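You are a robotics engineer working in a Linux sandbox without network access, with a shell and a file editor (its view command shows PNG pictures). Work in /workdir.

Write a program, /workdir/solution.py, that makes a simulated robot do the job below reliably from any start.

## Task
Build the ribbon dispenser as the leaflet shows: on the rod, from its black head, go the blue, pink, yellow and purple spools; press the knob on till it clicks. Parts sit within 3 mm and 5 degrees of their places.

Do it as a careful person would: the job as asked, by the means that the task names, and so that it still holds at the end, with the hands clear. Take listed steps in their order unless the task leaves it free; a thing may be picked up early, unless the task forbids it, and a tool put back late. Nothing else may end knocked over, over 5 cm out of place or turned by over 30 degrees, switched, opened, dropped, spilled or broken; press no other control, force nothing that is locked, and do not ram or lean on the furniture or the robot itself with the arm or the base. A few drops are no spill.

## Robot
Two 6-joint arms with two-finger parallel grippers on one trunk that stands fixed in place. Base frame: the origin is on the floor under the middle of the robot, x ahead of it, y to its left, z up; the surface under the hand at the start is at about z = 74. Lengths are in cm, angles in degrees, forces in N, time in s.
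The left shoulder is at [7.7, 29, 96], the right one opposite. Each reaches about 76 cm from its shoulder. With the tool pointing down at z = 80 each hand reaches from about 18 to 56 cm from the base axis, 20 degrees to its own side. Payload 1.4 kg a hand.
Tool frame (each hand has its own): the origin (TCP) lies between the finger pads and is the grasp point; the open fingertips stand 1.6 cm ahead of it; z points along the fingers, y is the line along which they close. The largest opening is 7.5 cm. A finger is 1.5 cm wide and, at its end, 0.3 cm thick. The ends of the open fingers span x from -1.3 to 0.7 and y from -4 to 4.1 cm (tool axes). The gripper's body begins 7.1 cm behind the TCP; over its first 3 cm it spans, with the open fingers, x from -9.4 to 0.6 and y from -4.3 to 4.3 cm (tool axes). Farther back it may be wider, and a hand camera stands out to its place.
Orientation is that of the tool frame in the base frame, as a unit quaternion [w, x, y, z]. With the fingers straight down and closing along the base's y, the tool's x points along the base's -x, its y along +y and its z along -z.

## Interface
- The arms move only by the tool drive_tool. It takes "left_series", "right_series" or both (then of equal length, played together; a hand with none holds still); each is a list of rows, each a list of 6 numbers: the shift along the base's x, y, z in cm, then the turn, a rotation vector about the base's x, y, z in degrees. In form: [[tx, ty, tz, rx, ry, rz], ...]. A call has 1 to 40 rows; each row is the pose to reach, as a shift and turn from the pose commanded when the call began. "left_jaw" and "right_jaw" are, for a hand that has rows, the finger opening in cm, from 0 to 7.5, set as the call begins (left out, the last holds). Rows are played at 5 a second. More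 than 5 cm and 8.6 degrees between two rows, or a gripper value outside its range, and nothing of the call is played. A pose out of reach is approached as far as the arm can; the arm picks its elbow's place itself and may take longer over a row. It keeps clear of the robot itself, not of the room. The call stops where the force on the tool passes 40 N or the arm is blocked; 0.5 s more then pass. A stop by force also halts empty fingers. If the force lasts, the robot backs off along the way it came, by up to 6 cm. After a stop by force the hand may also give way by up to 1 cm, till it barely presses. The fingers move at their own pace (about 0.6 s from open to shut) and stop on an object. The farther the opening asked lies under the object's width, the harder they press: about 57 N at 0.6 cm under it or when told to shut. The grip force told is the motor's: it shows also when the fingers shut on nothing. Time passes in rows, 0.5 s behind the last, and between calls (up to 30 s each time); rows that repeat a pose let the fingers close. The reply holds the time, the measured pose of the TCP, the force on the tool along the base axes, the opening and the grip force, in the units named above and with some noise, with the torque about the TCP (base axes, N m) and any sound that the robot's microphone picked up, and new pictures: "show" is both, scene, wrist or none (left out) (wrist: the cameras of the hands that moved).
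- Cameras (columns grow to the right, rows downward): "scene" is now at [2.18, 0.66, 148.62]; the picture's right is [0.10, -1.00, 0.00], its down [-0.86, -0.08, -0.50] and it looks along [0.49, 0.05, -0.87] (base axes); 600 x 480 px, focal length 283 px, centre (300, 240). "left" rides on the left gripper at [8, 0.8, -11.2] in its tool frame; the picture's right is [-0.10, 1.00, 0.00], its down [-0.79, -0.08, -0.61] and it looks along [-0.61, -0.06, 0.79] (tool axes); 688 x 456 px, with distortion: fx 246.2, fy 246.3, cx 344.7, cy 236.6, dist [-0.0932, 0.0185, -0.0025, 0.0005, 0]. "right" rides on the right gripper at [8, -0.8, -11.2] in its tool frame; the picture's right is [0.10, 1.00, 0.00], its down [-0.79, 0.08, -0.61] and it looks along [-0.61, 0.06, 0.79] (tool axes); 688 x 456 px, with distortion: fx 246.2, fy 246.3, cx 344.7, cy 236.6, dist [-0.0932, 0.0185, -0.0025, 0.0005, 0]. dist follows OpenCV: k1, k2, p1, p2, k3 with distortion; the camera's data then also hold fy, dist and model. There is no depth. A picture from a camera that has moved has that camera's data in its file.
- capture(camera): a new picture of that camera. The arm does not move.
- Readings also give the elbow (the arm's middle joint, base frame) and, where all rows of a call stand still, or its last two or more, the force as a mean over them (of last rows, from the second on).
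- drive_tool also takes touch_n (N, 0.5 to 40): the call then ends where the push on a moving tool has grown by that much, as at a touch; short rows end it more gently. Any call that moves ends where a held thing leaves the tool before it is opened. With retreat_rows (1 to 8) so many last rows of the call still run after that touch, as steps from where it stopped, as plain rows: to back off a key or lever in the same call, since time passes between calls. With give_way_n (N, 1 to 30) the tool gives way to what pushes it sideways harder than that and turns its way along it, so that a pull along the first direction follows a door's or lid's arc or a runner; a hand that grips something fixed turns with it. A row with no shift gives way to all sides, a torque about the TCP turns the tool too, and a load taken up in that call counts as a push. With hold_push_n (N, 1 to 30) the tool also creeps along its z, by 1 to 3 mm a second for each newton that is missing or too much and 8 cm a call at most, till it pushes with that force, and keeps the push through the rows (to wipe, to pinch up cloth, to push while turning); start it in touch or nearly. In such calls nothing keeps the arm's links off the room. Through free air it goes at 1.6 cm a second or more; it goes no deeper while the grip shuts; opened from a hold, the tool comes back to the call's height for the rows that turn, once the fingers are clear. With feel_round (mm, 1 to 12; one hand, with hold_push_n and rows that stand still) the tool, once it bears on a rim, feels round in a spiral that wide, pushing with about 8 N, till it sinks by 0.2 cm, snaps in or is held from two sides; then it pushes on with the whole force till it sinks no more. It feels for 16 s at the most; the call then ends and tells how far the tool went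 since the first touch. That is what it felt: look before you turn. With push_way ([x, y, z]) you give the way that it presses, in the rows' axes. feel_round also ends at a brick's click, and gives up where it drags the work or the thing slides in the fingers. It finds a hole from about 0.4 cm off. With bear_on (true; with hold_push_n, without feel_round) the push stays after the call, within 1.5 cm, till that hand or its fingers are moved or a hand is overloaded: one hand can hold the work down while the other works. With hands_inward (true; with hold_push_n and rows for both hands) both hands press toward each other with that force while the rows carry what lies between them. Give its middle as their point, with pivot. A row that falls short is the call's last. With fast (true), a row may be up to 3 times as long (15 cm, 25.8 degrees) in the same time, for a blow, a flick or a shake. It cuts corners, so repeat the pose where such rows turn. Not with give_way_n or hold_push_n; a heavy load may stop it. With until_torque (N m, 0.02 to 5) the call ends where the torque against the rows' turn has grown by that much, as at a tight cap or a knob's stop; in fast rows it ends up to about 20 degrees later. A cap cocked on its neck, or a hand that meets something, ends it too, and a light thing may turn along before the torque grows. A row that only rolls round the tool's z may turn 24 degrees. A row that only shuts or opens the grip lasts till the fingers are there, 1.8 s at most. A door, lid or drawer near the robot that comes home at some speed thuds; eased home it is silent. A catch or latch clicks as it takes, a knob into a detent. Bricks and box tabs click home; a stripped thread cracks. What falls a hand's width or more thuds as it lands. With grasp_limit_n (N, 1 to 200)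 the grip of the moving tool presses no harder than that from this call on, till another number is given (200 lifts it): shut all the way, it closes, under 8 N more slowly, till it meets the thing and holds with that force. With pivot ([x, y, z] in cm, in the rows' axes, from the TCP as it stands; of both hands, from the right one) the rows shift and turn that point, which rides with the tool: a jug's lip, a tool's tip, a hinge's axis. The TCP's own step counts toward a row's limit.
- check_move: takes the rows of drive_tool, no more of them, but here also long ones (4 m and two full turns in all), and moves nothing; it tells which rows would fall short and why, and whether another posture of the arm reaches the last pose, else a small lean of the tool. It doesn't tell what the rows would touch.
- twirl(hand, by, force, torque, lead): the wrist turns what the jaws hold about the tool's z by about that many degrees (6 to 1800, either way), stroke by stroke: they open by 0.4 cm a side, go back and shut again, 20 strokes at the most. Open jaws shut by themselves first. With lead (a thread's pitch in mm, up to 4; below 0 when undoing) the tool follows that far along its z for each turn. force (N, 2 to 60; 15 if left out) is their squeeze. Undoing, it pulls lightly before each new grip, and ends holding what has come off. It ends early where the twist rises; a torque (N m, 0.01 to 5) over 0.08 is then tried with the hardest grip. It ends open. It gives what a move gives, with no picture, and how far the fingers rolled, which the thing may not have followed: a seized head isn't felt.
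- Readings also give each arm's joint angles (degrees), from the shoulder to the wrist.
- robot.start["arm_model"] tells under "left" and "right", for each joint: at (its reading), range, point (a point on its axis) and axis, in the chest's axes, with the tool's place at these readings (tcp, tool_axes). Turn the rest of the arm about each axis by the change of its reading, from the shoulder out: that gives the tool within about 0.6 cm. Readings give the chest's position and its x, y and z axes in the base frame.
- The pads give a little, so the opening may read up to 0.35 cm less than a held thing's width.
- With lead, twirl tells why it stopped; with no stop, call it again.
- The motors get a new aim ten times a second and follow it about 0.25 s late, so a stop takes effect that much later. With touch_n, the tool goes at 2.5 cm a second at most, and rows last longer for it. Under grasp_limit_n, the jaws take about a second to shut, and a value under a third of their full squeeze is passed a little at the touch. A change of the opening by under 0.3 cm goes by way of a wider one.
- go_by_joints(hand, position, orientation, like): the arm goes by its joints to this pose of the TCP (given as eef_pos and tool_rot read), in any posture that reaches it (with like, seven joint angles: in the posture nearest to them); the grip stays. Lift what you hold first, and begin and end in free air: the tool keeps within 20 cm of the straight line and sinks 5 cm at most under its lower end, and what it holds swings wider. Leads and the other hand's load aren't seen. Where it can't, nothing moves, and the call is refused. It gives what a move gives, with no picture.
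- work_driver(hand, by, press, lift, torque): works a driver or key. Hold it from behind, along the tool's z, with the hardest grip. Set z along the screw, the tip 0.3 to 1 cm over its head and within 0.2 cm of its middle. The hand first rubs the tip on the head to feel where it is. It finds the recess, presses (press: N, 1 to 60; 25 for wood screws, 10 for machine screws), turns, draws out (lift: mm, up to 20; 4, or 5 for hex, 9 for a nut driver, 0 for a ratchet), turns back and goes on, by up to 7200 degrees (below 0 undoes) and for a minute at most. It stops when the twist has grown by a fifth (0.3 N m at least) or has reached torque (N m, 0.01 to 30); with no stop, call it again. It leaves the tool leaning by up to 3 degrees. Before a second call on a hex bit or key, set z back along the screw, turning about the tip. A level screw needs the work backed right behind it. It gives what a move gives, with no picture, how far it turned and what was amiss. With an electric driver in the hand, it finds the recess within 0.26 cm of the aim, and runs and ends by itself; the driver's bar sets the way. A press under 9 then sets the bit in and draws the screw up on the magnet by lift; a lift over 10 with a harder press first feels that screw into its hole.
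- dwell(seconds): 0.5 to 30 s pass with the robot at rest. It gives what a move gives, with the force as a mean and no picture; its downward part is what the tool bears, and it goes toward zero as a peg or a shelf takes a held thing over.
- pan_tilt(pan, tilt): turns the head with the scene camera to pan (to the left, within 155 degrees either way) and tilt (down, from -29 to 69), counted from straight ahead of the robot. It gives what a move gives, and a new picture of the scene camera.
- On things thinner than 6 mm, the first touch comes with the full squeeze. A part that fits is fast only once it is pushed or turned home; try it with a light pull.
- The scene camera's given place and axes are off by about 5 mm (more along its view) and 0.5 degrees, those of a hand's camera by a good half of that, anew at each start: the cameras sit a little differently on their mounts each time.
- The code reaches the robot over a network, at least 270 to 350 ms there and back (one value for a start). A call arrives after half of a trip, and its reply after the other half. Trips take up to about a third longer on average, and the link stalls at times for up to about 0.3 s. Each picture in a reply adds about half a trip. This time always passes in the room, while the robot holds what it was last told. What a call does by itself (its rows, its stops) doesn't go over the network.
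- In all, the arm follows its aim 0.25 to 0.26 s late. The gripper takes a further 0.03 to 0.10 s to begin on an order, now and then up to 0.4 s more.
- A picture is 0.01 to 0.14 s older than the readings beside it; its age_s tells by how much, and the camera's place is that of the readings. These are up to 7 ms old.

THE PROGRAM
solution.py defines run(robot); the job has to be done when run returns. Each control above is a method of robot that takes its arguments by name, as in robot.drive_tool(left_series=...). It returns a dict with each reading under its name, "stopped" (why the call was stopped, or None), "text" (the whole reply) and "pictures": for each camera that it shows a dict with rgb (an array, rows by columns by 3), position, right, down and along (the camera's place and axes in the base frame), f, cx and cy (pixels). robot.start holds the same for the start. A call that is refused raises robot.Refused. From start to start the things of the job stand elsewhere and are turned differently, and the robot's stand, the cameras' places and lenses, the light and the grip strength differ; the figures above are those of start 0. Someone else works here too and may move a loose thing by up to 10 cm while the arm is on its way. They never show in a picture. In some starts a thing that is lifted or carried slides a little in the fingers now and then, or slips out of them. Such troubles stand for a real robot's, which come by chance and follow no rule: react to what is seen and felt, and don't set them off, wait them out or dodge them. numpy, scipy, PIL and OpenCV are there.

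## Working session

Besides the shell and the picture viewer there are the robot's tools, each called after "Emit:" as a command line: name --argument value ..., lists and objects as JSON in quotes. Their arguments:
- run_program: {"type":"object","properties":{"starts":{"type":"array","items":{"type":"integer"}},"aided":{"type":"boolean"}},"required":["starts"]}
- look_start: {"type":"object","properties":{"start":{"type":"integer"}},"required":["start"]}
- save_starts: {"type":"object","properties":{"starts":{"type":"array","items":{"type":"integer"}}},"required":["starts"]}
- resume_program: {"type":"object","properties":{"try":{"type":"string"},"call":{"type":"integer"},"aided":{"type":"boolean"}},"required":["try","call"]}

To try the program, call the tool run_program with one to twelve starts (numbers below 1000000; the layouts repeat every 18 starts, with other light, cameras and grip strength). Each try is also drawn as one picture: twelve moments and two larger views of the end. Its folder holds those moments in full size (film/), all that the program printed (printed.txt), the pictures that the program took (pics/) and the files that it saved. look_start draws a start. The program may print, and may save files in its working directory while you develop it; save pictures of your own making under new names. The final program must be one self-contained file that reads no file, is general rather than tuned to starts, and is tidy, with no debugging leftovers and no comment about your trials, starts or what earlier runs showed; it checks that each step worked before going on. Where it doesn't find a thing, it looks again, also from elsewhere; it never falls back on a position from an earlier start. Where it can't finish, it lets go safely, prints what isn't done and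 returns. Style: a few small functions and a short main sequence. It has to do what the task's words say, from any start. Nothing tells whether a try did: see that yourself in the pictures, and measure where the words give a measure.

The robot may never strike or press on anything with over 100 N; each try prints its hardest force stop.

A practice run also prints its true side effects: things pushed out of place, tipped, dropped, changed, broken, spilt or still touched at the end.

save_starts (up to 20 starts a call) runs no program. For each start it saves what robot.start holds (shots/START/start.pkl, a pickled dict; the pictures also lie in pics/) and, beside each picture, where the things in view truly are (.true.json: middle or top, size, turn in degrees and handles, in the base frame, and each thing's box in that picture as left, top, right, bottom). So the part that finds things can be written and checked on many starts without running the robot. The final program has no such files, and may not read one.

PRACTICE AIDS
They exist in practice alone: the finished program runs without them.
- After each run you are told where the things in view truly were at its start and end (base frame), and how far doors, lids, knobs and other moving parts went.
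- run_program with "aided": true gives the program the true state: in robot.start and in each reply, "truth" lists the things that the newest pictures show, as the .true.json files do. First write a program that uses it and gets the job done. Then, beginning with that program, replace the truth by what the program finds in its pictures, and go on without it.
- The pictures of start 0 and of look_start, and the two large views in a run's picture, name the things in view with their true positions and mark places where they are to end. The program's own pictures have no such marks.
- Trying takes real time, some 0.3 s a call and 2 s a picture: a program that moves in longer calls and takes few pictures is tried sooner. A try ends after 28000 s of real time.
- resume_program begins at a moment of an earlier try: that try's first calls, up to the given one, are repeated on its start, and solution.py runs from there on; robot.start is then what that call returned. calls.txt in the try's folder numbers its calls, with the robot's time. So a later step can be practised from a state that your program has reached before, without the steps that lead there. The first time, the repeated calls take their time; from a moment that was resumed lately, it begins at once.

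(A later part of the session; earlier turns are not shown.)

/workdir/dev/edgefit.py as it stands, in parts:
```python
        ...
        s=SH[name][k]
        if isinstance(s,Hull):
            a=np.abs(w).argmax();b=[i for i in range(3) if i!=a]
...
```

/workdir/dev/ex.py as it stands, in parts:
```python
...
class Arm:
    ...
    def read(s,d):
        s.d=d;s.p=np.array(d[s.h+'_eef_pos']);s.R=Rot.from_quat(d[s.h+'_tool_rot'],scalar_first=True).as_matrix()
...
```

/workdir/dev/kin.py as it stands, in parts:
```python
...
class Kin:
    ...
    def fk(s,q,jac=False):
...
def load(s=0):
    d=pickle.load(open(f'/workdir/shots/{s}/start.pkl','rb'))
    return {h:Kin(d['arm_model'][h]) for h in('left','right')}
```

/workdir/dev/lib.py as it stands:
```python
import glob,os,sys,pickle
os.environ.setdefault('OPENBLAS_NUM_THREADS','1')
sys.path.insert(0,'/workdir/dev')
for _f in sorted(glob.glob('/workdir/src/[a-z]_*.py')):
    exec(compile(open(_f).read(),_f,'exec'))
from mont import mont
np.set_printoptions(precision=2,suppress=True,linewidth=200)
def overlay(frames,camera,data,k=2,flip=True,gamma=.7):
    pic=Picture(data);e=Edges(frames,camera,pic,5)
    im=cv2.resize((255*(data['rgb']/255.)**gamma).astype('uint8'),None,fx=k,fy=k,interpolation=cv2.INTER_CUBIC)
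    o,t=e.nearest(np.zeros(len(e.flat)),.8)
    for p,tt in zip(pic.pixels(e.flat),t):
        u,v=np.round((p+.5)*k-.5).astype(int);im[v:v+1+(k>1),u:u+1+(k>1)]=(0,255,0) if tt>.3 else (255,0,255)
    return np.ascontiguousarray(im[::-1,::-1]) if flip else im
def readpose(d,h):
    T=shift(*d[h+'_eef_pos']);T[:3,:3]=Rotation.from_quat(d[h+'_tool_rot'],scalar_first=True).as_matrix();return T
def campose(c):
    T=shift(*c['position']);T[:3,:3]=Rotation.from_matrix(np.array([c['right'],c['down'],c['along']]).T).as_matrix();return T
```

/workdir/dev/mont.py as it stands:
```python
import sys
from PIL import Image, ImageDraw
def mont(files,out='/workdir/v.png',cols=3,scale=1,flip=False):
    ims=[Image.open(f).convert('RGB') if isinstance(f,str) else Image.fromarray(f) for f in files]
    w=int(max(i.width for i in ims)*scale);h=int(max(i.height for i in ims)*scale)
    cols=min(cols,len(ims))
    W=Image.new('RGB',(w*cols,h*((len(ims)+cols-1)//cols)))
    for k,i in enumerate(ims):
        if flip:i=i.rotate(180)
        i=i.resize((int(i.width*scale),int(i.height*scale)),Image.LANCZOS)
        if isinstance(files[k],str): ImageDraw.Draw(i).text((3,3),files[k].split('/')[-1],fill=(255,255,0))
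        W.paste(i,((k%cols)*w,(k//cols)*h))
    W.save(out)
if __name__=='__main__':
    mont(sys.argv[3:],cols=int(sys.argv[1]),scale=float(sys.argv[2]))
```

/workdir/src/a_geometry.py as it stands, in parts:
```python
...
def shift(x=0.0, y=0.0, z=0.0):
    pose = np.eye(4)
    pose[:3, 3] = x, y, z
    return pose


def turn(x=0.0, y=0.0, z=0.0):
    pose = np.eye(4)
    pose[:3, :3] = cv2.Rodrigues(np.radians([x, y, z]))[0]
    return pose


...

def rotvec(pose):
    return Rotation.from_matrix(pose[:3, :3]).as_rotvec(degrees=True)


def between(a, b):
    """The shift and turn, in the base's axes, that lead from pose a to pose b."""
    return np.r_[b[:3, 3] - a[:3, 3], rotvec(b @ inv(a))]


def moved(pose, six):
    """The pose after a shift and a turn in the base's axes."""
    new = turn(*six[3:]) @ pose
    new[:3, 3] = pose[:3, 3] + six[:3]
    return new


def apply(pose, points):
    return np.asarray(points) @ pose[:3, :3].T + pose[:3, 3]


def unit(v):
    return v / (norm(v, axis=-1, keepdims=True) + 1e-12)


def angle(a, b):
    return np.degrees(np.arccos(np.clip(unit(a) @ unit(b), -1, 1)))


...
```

```bash
cd /workdir/dev; cat > /tmp/a.py <<'E'
import sys;sys.path.insert(0,'/workdir/dev')
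from lib import *
import kin
out,rec,errs=pickle.load(open('/tmp/meas.pkl','rb'))
k=[0,1,3,4,5,6]
def feats(K,q,sgn,mode):
    p,R,J,P=K.fk(q,True);J=J[:,k];A=J[3:].T;P=P[k]
    hand=p+R@[-4.4,0,-11]
    m=np.cross(A,hand-P)[:,2]*-1/10   # gravity moment of the hand, per 10 cm
    F=[J*1.5]
    if 'g' in mode:F.append(J*m*[0,.3,.3,.7,.7,0])
    if 't' in mode:F.append(np.vstack([R,0*R])*.3)
    if 'b' in mode:F.append(np.eye(6)*.3)
    if 's' in mode:F.append(J*sgn*.2)
    if 'h' in mode:F.append(J*np.tanh(m*10)*[0,0,0,.3,.3,0])
    return np.hstack(F)
W=1/np.array([.08,.08,.08,.2,.2,.2])
for key in[(36.5,'left'),(41.5,'left'),(36.6,'right')]:
  E=[e for e in errs if e[:2]==key];K=kin.load(6 if key[0]<40 else 0)[key[1]]
  for mode in['','t','g','gt','gtb','gtbs','gtbh']:
    Q=np.array([e[2] for e in E]);S=np.sign(np.diff(Q,axis=0,prepend=Q[:1]))[:,k]
    F=np.array([feats(K,q,s,mode) for q,s in zip(Q,S)]);Yv=np.array([between(e[3],e[4]) for e in E])
    res=[]
    for i in range(len(E)):
        m=np.arange(len(E))!=i
        A=(F[m]*W[:,None]).reshape(-1,F.shape[2]);b=(Yv[m]*W).ravel()
        w=np.linalg.solve(A.T@A+np.eye(A.shape[1]),A.T@b);res.append(Yv[i]-F[i]@w)
    print(key,mode,np.sqrt(np.mean(np.square(res),0)),w if mode in('gtbs',) else '')
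E
python3 /tmp/a.py; sed -i 's/        if isinstance(s,Hull):/        if isinstance(s,Ball): G[(name,s.paint,"ball",s.radius,s.middle[2])].append(([j@unit(p-s.middle),j[2]],o,q))\n        elif isinstance(s,Hull):/' edgefit.py;  python3 edgefit.py base upright rod
```

```text
(36.5, 'left')  [0.28 0.37 0.15 0.43 0.33 0.38] 
(36.5, 'left') t [0.22 0.34 0.21 0.45 0.32 0.38] 
(36.5, 'left') g [0.22 0.38 0.16 0.53 0.28 0.39] 
(36.5, 'left') gt [0.18 0.35 0.16 0.54 0.33 0.39] 
(36.5, 'left') gtb [0.1  0.12 0.14 0.25 0.25 0.31] 
(36.5, 'left') gtbs [0.08 0.09 0.14 0.27 0.24 0.28] [-0.27  0.16  0.52  1.92 -0.18  0.31  0.   -0.12 -1.23  1.18  0.74  0.    0.5   0.36 -1.47  3.59 -0.19 -0.94  0.19 -3.15 -0.82 -0.73 -0.08 -0.16 -0.69 -0.44 -0.4 ]
(36.5, 'left') gtbh [0.11 0.11 0.13 0.26 0.27 0.31] 
(41.5, 'left')  [0.24 0.24 0.19 0.31 0.36 0.27] 
(41.5, 'left') t [0.11 0.11 0.17 0.32 0.32 0.27] 
(41.5, 'left') g [0.15 0.18 0.14 0.28 0.33 0.32] 
(41.5, 'left') gt [0.07 0.11 0.13 0.26 0.21 0.26] 
(41.5, 'left') gtb [0.09 0.1  0.11 0.2  0.17 0.22] 
(41.5, 'left') gtbs [0.07 0.07 0.11 0.24 0.16 0.2 ] [ 0.31 -0.62  0.53 -0.94  1.03  1.3   0.    0.39  0.18  0.62  0.61  0.    0.33  0.07 -0.95 -0.53 -0.09 -0.    1.26 -1.55 -0.17 -0.43  0.01 -0.22  0.01  0.21 -0.38]
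(41.5, 'left') gtbh [0.09 0.1  0.11 0.18 0.18 0.21] 
(36.6, 'right')  [0.22 0.3  0.2  0.58 0.63 0.24] 
(36.6, 'right') t [0.21 0.3  0.21 0.55 0.57 0.24] 
(36.6, 'right') g [0.15 0.3  0.19 0.64 0.47 0.24] 
(36.6, 'right') gt [0.18 0.32 0.21 0.66 0.47 0.23] 
(36.6, 'right') gtb [0.11 0.25 0.16 0.38 0.32 0.2 ] 
(36.6, 'right') gtbs [0.15 0.25 0.15 0.37 0.35 0.22] [ 0.23 -0.13 -0.43  1.96  0.47  0.15  0.    0.47  0.24  1.65  0.68  0.    0.51 -0.45 -0.6   3.74 -0.73 -0.23 -1.77 -1.22  0.59 -0.6  -0.79 -0.68  0.61 -0.78  0.25]
(36.6, 'right') gtbh [0.12 0.26 0.15 0.47 0.33 0.19] 
base beech xy 1.50 5.40 -> 1.52 5.38  0.38>0.42
base beech xy 2.30 5.40 -> 2.30 5.36  0.30>0.36
base beech xy 4.20 8.50 -> 4.18 8.50  0.35>0.36
base beech xz 1.50 2.20 -> 1.48 2.22  0.60>0.61
base beech xz 1.50 3.00 -> 1.50 3.00  0.81>0.81
base beech xz 2.30 2.20 -> 2.32 2.20  0.62>0.65
base beech xz 2.30 3.00 -> 2.30 3.00  0.78>0.78
base beech xz 4.20 0.10 -> 4.44 0.50  0.03>0.22
base beech xz 4.20 2.20 -> 4.20 2.20  0.77>0.77
base beech yz 5.40 2.20 -> 5.60 2.16  0.18>0.41
base beech yz 5.40 3.00 -> 5.40 3.02  0.74>0.75
base beech yz 8.50 0.10 -> 8.32 0.18  0.11>0.35
base beech yz 8.50 2.20 -> 8.50 2.20  0.74>0.74
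base slot xz 2.56 2.20 -> 2.56 2.18  0.74>0.75
base slot xz 2.56 2.21 -> 2.56 2.19  0.74>0.79
base slot yz 5.55 2.20 -> 5.55 2.20  0.71>0.71
base slot yz 5.55 2.21 -> 5.57 2.19  0.63>0.65
base slot yz 6.65 2.20 -> 6.65 2.20  0.79>0.79
base slot yz 6.65 2.21 -> 6.65 2.21  0.73>0.73
rod black r- 1.19 0.00 -> 1.17 0.00  0.46>0.46
rod black rl 1.19 -1.80 -> 1.17 -1.80  0.56>0.60
rod black rl 1.19 0.00 -> 1.07 -0.08  0.25>0.32
rod black xy 0.00 0.00 -> -0.02 -0.04  0.39>0.41
rod steel ball 0.28 14.22 -> 0.22 14.26  0.30>0.35
rod steel r- 0.28 0.00 -> 0.26 0.00  0.40>0.41
rod steel r- 0.40 0.00 -> 0.40 0.00  0.33>0.33
rod steel rl 0.28 13.40 -> 0.40 13.26  0.06>0.23
rod steel rl 0.28 14.22 -> 0.26 14.10  0.23>0.25
rod steel rl 0.40 0.00 -> 0.36 -0.06  0.37>0.42
rod steel rl 0.40 13.40 -> 0.34 13.38  0.22>0.27
rod steel xy 0.00 0.00 -> -0.02 0.00  0.31>0.32
upright beech ball 0.40 10.00 -> 0.42 10.04  0.34>0.40
upright beech r- 0.40 0.00 -> 0.42 0.00  0.36>0.37
upright beech rl 0.40 8.90 -> 0.38 8.86  0.27>0.29
upright beech rl 0.40 10.00 -> 0.42 9.92  0.20>0.26
upright bore rc 0.47 4.42 -> 0.45 4.42  0.40>0.40
upright bore rl 0.47 -0.51 -> 0.47 -0.49  0.40>0.41
upright bore rl 0.47 -0.50 -> 0.43 -0.48  0.38>0.42
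upright bore rl 0.47 0.50 -> 0.45 0.50  0.35>0.35
upright bore rl 0.47 0.51 -> 0.47 0.51  0.54>0.54
upright walnut xy 2.50 0.50 -> 2.48 0.48  0.36>0.40
upright walnut xz 2.50 8.90 -> 2.46 8.96  0.29>0.39
upright walnut yz 0.50 8.90 -> 0.48 8.92  0.40>0.46
```

```bash
cd /workdir
cat > src/d_kinematics.py <<'E'
# ---------------------------------------------------------------- moving

JOINTS = [0, 1, 3, 4, 5, 6]  # the readings that belong to joints that move


def swing(a, b, axis):
    """The turn about the axis that leads from direction a to direction b."""
    return np.degrees(np.arctan2(np.linalg.det([axis, a, b]), a @ b - (a @ axis) * (b @ axis)))


class Chain:
    """An arm's kinematics: a yaw joint, three pitch joints and two joints that cross in the wrist."""

    def __init__(self, model, chest):
        self.rest, self.range = np.array(model["at"])[JOINTS], np.array(model["range"])[JOINTS]
        self.points = apply(chest, model["point"])[JOINTS]
        self.axes = unit(np.array(model["axis"])[JOINTS] @ chest[:3, :3].T)
        self.tool = chest @ pose_of(model["tcp"], model["tool_axes"])
        self.wrist = self.points[5] + self.axes[5] * (self.axes[5] @ (self.points[4] - self.points[5]))

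    def links(self, joints):
        """How each link has moved from its rest."""
        moves = [shift(*point) @ turn(*axis * change) @ shift(*-point)
                 for point, axis, change in zip(self.points, self.axes, joints - self.rest)]
        return list(itertools.accumulate(moves, np.matmul))

    def pose(self, joints):
        return self.links(joints)[-1] @ self.tool

    def slopes(self, joints):
        """The tool's shift and turn for a degree of each joint."""
        links = self.links(joints)
        axes = np.array([link[:3, :3] @ axis for link, axis in zip(links, self.axes)])
        levers = (links[-1] @ self.tool)[:3, 3] - [apply(link, point) for link, point in zip(links, self.points)]
        return np.vstack([np.radians(np.cross(axes, levers)).T, axes.T])

    def solve(self, pose):
        """The joints for a pose of the tool, and their least distance in degrees from a limit."""
        foot, shoulder, elbow, forearm = self.points[:4]
        up, pitch, _, _, lean, roll = self.axes
        move = pose @ inv(self.tool)
        yaw = swing(self.wrist - foot, apply(move, self.wrist) - foot, up)
        move = shift(*foot) @ turn(*-yaw * up) @ shift(*-foot) @ move
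        aim, before = move[:3, :3] @ roll, swing(pitch, roll, lean)
        leaned, pitched = np.sign(before) * angle(pitch, aim) - before, swing(roll, aim, pitch)
        rolled = swing(lean, (turn(*-leaned * lean) @ turn(*-pitched * pitch) @ move)[:3, :3] @ lean, roll)
        span = apply(move, self.wrist) + apply(turn(*pitched * pitch), forearm - self.wrist) - shoulder
        upper, lower = elbow - shoulder, forearm - elbow
        cos = (span @ span - upper @ upper - lower @ lower) / (2 * norm(upper) * norm(lower))
        bent = np.degrees(np.arccos(np.clip(cos, -1, 0.99))) - swing(upper, lower, pitch)
        raised = swing(upper + apply(turn(*bent * pitch), lower), span, pitch)
        joints = (self.rest + [yaw, raised, bent, pitched - raised - bent, leaned, rolled] + 180) % 360 - 180
        stretch = norm(upper) + norm(lower) - norm(span) - 0.2
        return joints, min((joints - self.range[:, 0]).min() - 1, (self.range[:, 1] - joints).min() - 1, 3 * stretch)

    def nearest(self, pose):
        """Joints within their limits that come close to the pose."""
        return np.clip(self.solve(pose)[0], self.range[:, 0] + 1, self.range[:, 1] - 1)
E
python3 - <<'E'
s=open('/workdir/src/a_geometry.py').read()
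s=s.replace('''def rotvec(pose):''','''def pose_of(place, axes):
    pose = shift(*place)
    pose[:3, :3] = Rotation.from_matrix(np.transpose(axes)).as_matrix()
    return pose


def rotvec(pose):''')
open('/workdir/src/a_geometry.py','w').write(s)
E
cat > solution.py <<'E'
import sys; sys.path.insert(0,'/workdir/dev')
from lib import *
def run(robot):
    d=robot.start;h='left';C=Chain(d['arm_model'][h],pose_of(d['chest position'],d['chest axes']))
    st={'aim':readpose(d,h)}
    def play(ps,**k):
        d=robot.drive_tool(left_series=[between(st['aim'],p).tolist() for p in ps],**k);st['aim']=ps[-1];return d
    def line(g,sp=3):
        b=between(st['aim'],g);n=int(max(norm(b[:3])/sp,norm(b[3:])/7))+1
        return [moved(st['aim'],b*(i+1)/n) for i in range(n)]
    def dith(g,amps,D):
        q=C.solve(g)[0];J=C.slopes(q)
        return [moved(g,J@(D*a)) for a in amps]
    rng=np.random.default_rng(0)
    D=np.array([.2,.35,-.45,.5,.5,.5])
    for name,amps in[('a',[1.4,-1.3,1.2,-1.1,1,-.9,.8,-.7,.6,-.5,.4,0]),('b',[2.4,-2.1,1.8,-1.5,1.2,-.9,.6,0]),('c',[1.2,1.2,-1,-1,.8,.8,-.65,-.65,.5,.5,-.35,-.35,0])]:
        E0=[];E1=[];E2=[]
        for i in range(6):
            g=shift(*([42,5,92]+rng.normal(size=3)*[3,3,1]))@turn(0,0,-45+rng.normal()*20)@turn(0,155,0)
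            d=play(line(g));E0.append(between(g,readpose(d,h)))
            if name=='a':print(np.array(d[h+'_joint angles'])[JOINTS]-C.solve(g)[0],C.solve(g)[1]);d=robot.dwell(seconds=3);print('   ',np.array(d[h+'_joint angles'])[JOINTS]-C.solve(g)[0])
            d=play(dith(g,amps,D));E1.append(between(g,readpose(d,h)))
        print(name,'plain',np.mean(E0,0),np.std(E0,0),'dither',np.mean(E1,0),np.std(E1,0))
    g=shift(33,12,90)@turn(0,170,0);play(line(g),left_jaw=0);play(line(shift(0,0,-12)@g))
    for i in range(10):
        d=play([shift(0,0,-.3)@st['aim']]*3);print(st['aim'][2,3].round(2),between(st['aim'],readpose(d,h)),d['left_mean force'],d['left_torque'])
    play(line(shift(0,0,-12)@g))
    d=play(line(shift(0,0,-16)@g,.2),touch_n=5);print(d['text'][:420]);print(d['stopped'],d.keys())
    d=robot.drive_tool(left_series=[[0,0,2,0,0,0]]*3);print(d['left_eef_pos'],d['left_tool_rot'])
    d=robot.drive_tool(left_series=[[0,0,-1.8,0,0,0]]*10,hold_push_n=4);print(d['text'][:300],d.keys())
    d=robot.drive_tool(left_series=[[0,0,2,0,0,0]]*3);print(d['left_eef_pos'],d['left_tool_rot'])
E
```

```text
(no output)
```

Emit:
run_program --starts '[0]' --aided true

```text
start 0: the program ran to its end; ended at 135 s after 59 calls; force stops 0; side effects: none; picture: runs/005_start0/film.png
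truly, at the start (base frame, cm): dispenser upright middle [45.0, 16.5, 80.0], turned -90.0 degrees; dispenser upright middle [45.0, 22.5, 80.0], turned -90.0 degrees; blue ribbon spool middle [46.0, -25.0, 75.9], turned -90.0 degrees; pink ribbon spool middle [37.5, -16.0, 75.9], turned -90.0 degrees; yellow ribbon spool middle [46.0, -16.0, 75.9], turned -90.0 degrees; purple ribbon spool middle [37.5, -25.0, 75.9], turned -90.0 degrees; steel spool rod middle [35.7, 23.1, 76.6], turned 0.0 degrees; dispenser handle middle [35.5, 2.0, 75.2], turned -90.0 degrees; red rod knob middle [35.5, -10.0, 75.5], turned -90.0 degrees; ribbon project board middle [41.5, 0.0, 75.5], turned -90.0 degrees; dispenser base middle [45.0, 0.0, 76.1], turned -90.0 degrees; dispenser leaflet middle [65.4, -4.3, 87.3], turned -89.0 degrees; red napkin middle [36.4, -49.5, 75.7], its own corners [[42.9, -39.8, 74.5], [38.7, -46.4, 74.0], [28.7, -59.0, 74.1], [40.9, -48.3, 77.8]], 28% lying open; folded cream t-shirt middle [57.3, -49.3, 77.1], turned -89.0 degrees; folded cream t-shirt middle [56.6, -48.8, 75.0], turned -91.0 degrees
truly, at the end (base frame, cm): dispenser upright middle [45.0, 16.5, 80.0], turned -90.0 degrees; dispenser upright middle [45.0, 22.5, 80.0], turned -90.0 degrees; blue ribbon spool middle [46.0, -25.0, 75.9], turned -90.0 degrees; pink ribbon spool middle [37.5, -16.0, 75.9], turned -90.0 degrees; yellow ribbon spool middle [46.0, -16.0, 75.9], turned -90.0 degrees; purple ribbon spool middle [37.5, -25.0, 75.9], turned -90.0 degrees; steel spool rod middle [35.7, 23.1, 76.6], turned 0.0 degrees; dispenser handle middle [35.5, 2.0, 75.2], turned -90.0 degrees; red rod knob middle [35.5, -10.0, 75.5], turned -90.0 degrees; ribbon project board middle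 [41.5, 0.0, 75.5], turned -90.0 degrees; dispenser base middle [45.0, 0.0, 76.1], turned -90.0 degrees; dispenser leaflet middle [65.4, -4.3, 87.3], turned -89.0 degrees; red napkin middle [36.4, -49.5, 75.7], its own corners [[42.9, -39.8, 74.5], [38.7, -46.4, 74.0], [28.7, -59.0, 74.1], [40.9, -48.3, 77.8]], 28% lying open; folded cream t-shirt middle [57.3, -49.3, 77.1], turned -89.0 degrees; folded cream t-shirt middle [56.6, -48.8, 75.0], turned -91.0 degrees
.12  0.1   0.25  0.02 -0.21] [-0.15, -0.14, 0.73] [0.0, 0.03, 0.01]
76.5 [-0.08  0.09  0.06  0.26  0.13 -0.32] [0.34, -0.31, 0.46] [0.01, 0.01, 0.0]
76.2 [-0.01  0.1   0.07  0.25  0.02 -0.21] [-0.04, 0.26, 0.71] [0.01, 0.02, -0.02]
75.9 [-0.06  0.09  0.29  0.25  0.13 -0.21] [-1.18, 1.06, 8.71] [0.04, 0.02, 0.02]
75.6 [-0.09  0.1   0.54  0.48  0.36 -0.19] [-1.92, 1.66, 17.95] [0.01, 0.03, -0.02]
75.3 [-0.09  0.15  0.77  0.49  0.36 -0.3 ] [-2.25, 1.88, 26.38] [0.03, 0.03, -0.04]
75.0 [-0.25  0.19  0.9   0.72  0.71 -0.4 ] [-1.44, 1.69, 30.8] [0.03, 0.1, -0.01]
time: 128.9
left_eef_pos: [33.0, 12.08, 76.24]
left_tool_rot: [0.087, 0.003, 0.996, 0.002]
left_ft_force: [-0.5, -0.2, 2.9]
left_torque: [-0.01, -0.02, 0.02]
left_width: 0.0
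left_gripper_force: 38.6
left_joint angles: [32.3, 29.8, 0.0, 120.1, 21.8, 95.5, 31.6]
left_elbow: [18.8, 21.91, 118.9]
right_eef_pos: [36.95, -20.97, 97.0]
right_tool_rot: [0.001, -0.002, 1.0, 0.003]
right_ft_force: [0.2, 0.0, 0.1]
right_torque:
stopped in row 12 (left hand): the force on the tool changed by as much as was asked; the commanded pose now lies on the row's line, as far along as the tool got dict_keys(['stopped', 'text', 'time', 'left_eef_pos', 'left_tool_rot', 'left_ft_force', 'left_torque', 'left_width', 'left_gripper_force', 'left_joint angles', 'left_elbow', 'right_eef_pos', 'right_tool_rot', 'right_ft_force', 'right_torque', 'right_width', 'right_gripper_force', 'right_joint angles', 'right_elbow', "left joints allow a turn about the tool's z of", 'chest position', 'chest axes', 'head pan, tilt', 'stopped in row 12 (left hand)', 'truth', 'pictures'])
[33.0, 12.02, 78.03] [0.086, 0.004, 0.996, 0.002]
time: 133.2
left_eef_pos: [33.03, 12.03, 76.22]
left_tool_rot: [0.086, 0.003, 0.996, 0.002]
left_ft_force: [0.0, -0.2, 4.7]
left_mean force: [-0.24, 0.26, 4.85]
left_torque: [0.04, 0.03, 0.01]
left_width: 0.0
left_gripper_force: 39.3
left_joint angles: [32.4, 30.0, 0.0, 119.9, 21.9, 95.5, 31.6]
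left dict_keys(['stopped', 'text', 'time', 'left_eef_pos', 'left_tool_rot', 'left_ft_force', 'left_mean force', 'left_torque', 'left_width', 'left_gripper_force', 'left_joint angles', 'left_elbow', 'right_eef_pos', 'right_tool_rot', 'right_ft_force', 'right_mean force', 'right_torque', 'right_width', 'right_gripper_force', 'right_joint angles', 'right_elbow', "left joints allow a turn about the tool's z of", 'chest position', 'chest axes', 'head pan, tilt', 'truth', 'pictures'])
[33.15, 12.0, 77.94] [0.086, 0.003, 0.996, 0.002]
```

```bash
cd /workdir; head -16 runs/005_start0/printed.txt
```

```text
[ 0.19 -0.42  0.21  0.17  0.52  0.49] 29.629751747873993
    [ 0.19 -0.42  0.31  0.17  0.52  0.49]
[ 0.13  0.14 -0.22  0.08 -0.17 -0.45] 34.975666510843084
    [ 0.13  0.04  0.08 -0.02 -0.17 -0.25]
[-0.15 -0.33  0.46  0.22 -0.06  0.23] 31.294146982848797
    [-0.15 -0.33  0.46  0.22  0.04  0.23]
[ 0.07  0.04  0.39 -0.02  0.29  0.18] 46.33026992368468
    [ 0.07 -0.06  0.39 -0.02  0.39  0.18]
[ 0.2  -0.02  0.11 -0.43 -0.01 -0.21] 33.076469932834
    [ 0.2  -0.02 -0.09 -0.33 -0.01 -0.21]
[ 0.12 -0.08  0.16 -0.01  0.25  0.32] 39.59230052944663
    [ 0.12 -0.08  0.16 -0.01  0.25  0.32]
a plain [-0.08  0.04 -0.01  0.13  0.01  0.06] [0.07 0.16 0.12 0.16 0.23 0.4 ] dither [-0.01 -0.   -0.02  0.03 -0.03 -0.06] [0.05 0.05 0.04 0.05 0.12 0.09]
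b plain [ 0.02  0.02 -0.06  0.01 -0.1  -0.2 ] [0.05 0.06 0.1  0.17 0.21 0.39] dither [ 0.03 -0.02  0.    0.   -0.05  0.  ] [0.05 0.03 0.05 0.08 0.11 0.11]
c plain [ 0.01  0.01  0.03 -0.1  -0.2  -0.06] [0.07 0.09 0.1  0.19 0.18 0.48] dither [ 0.04 -0.01 -0.01  0.04 -0.06  0.03] [0.07 0.02 0.06 0.13 0.15 0.03]
77.7 [ 0.    0.07  0.04  0.26  0.02 -0.32] [0.11, 0.07, 0.9] [-0.02, 0.01, 0.03]
```

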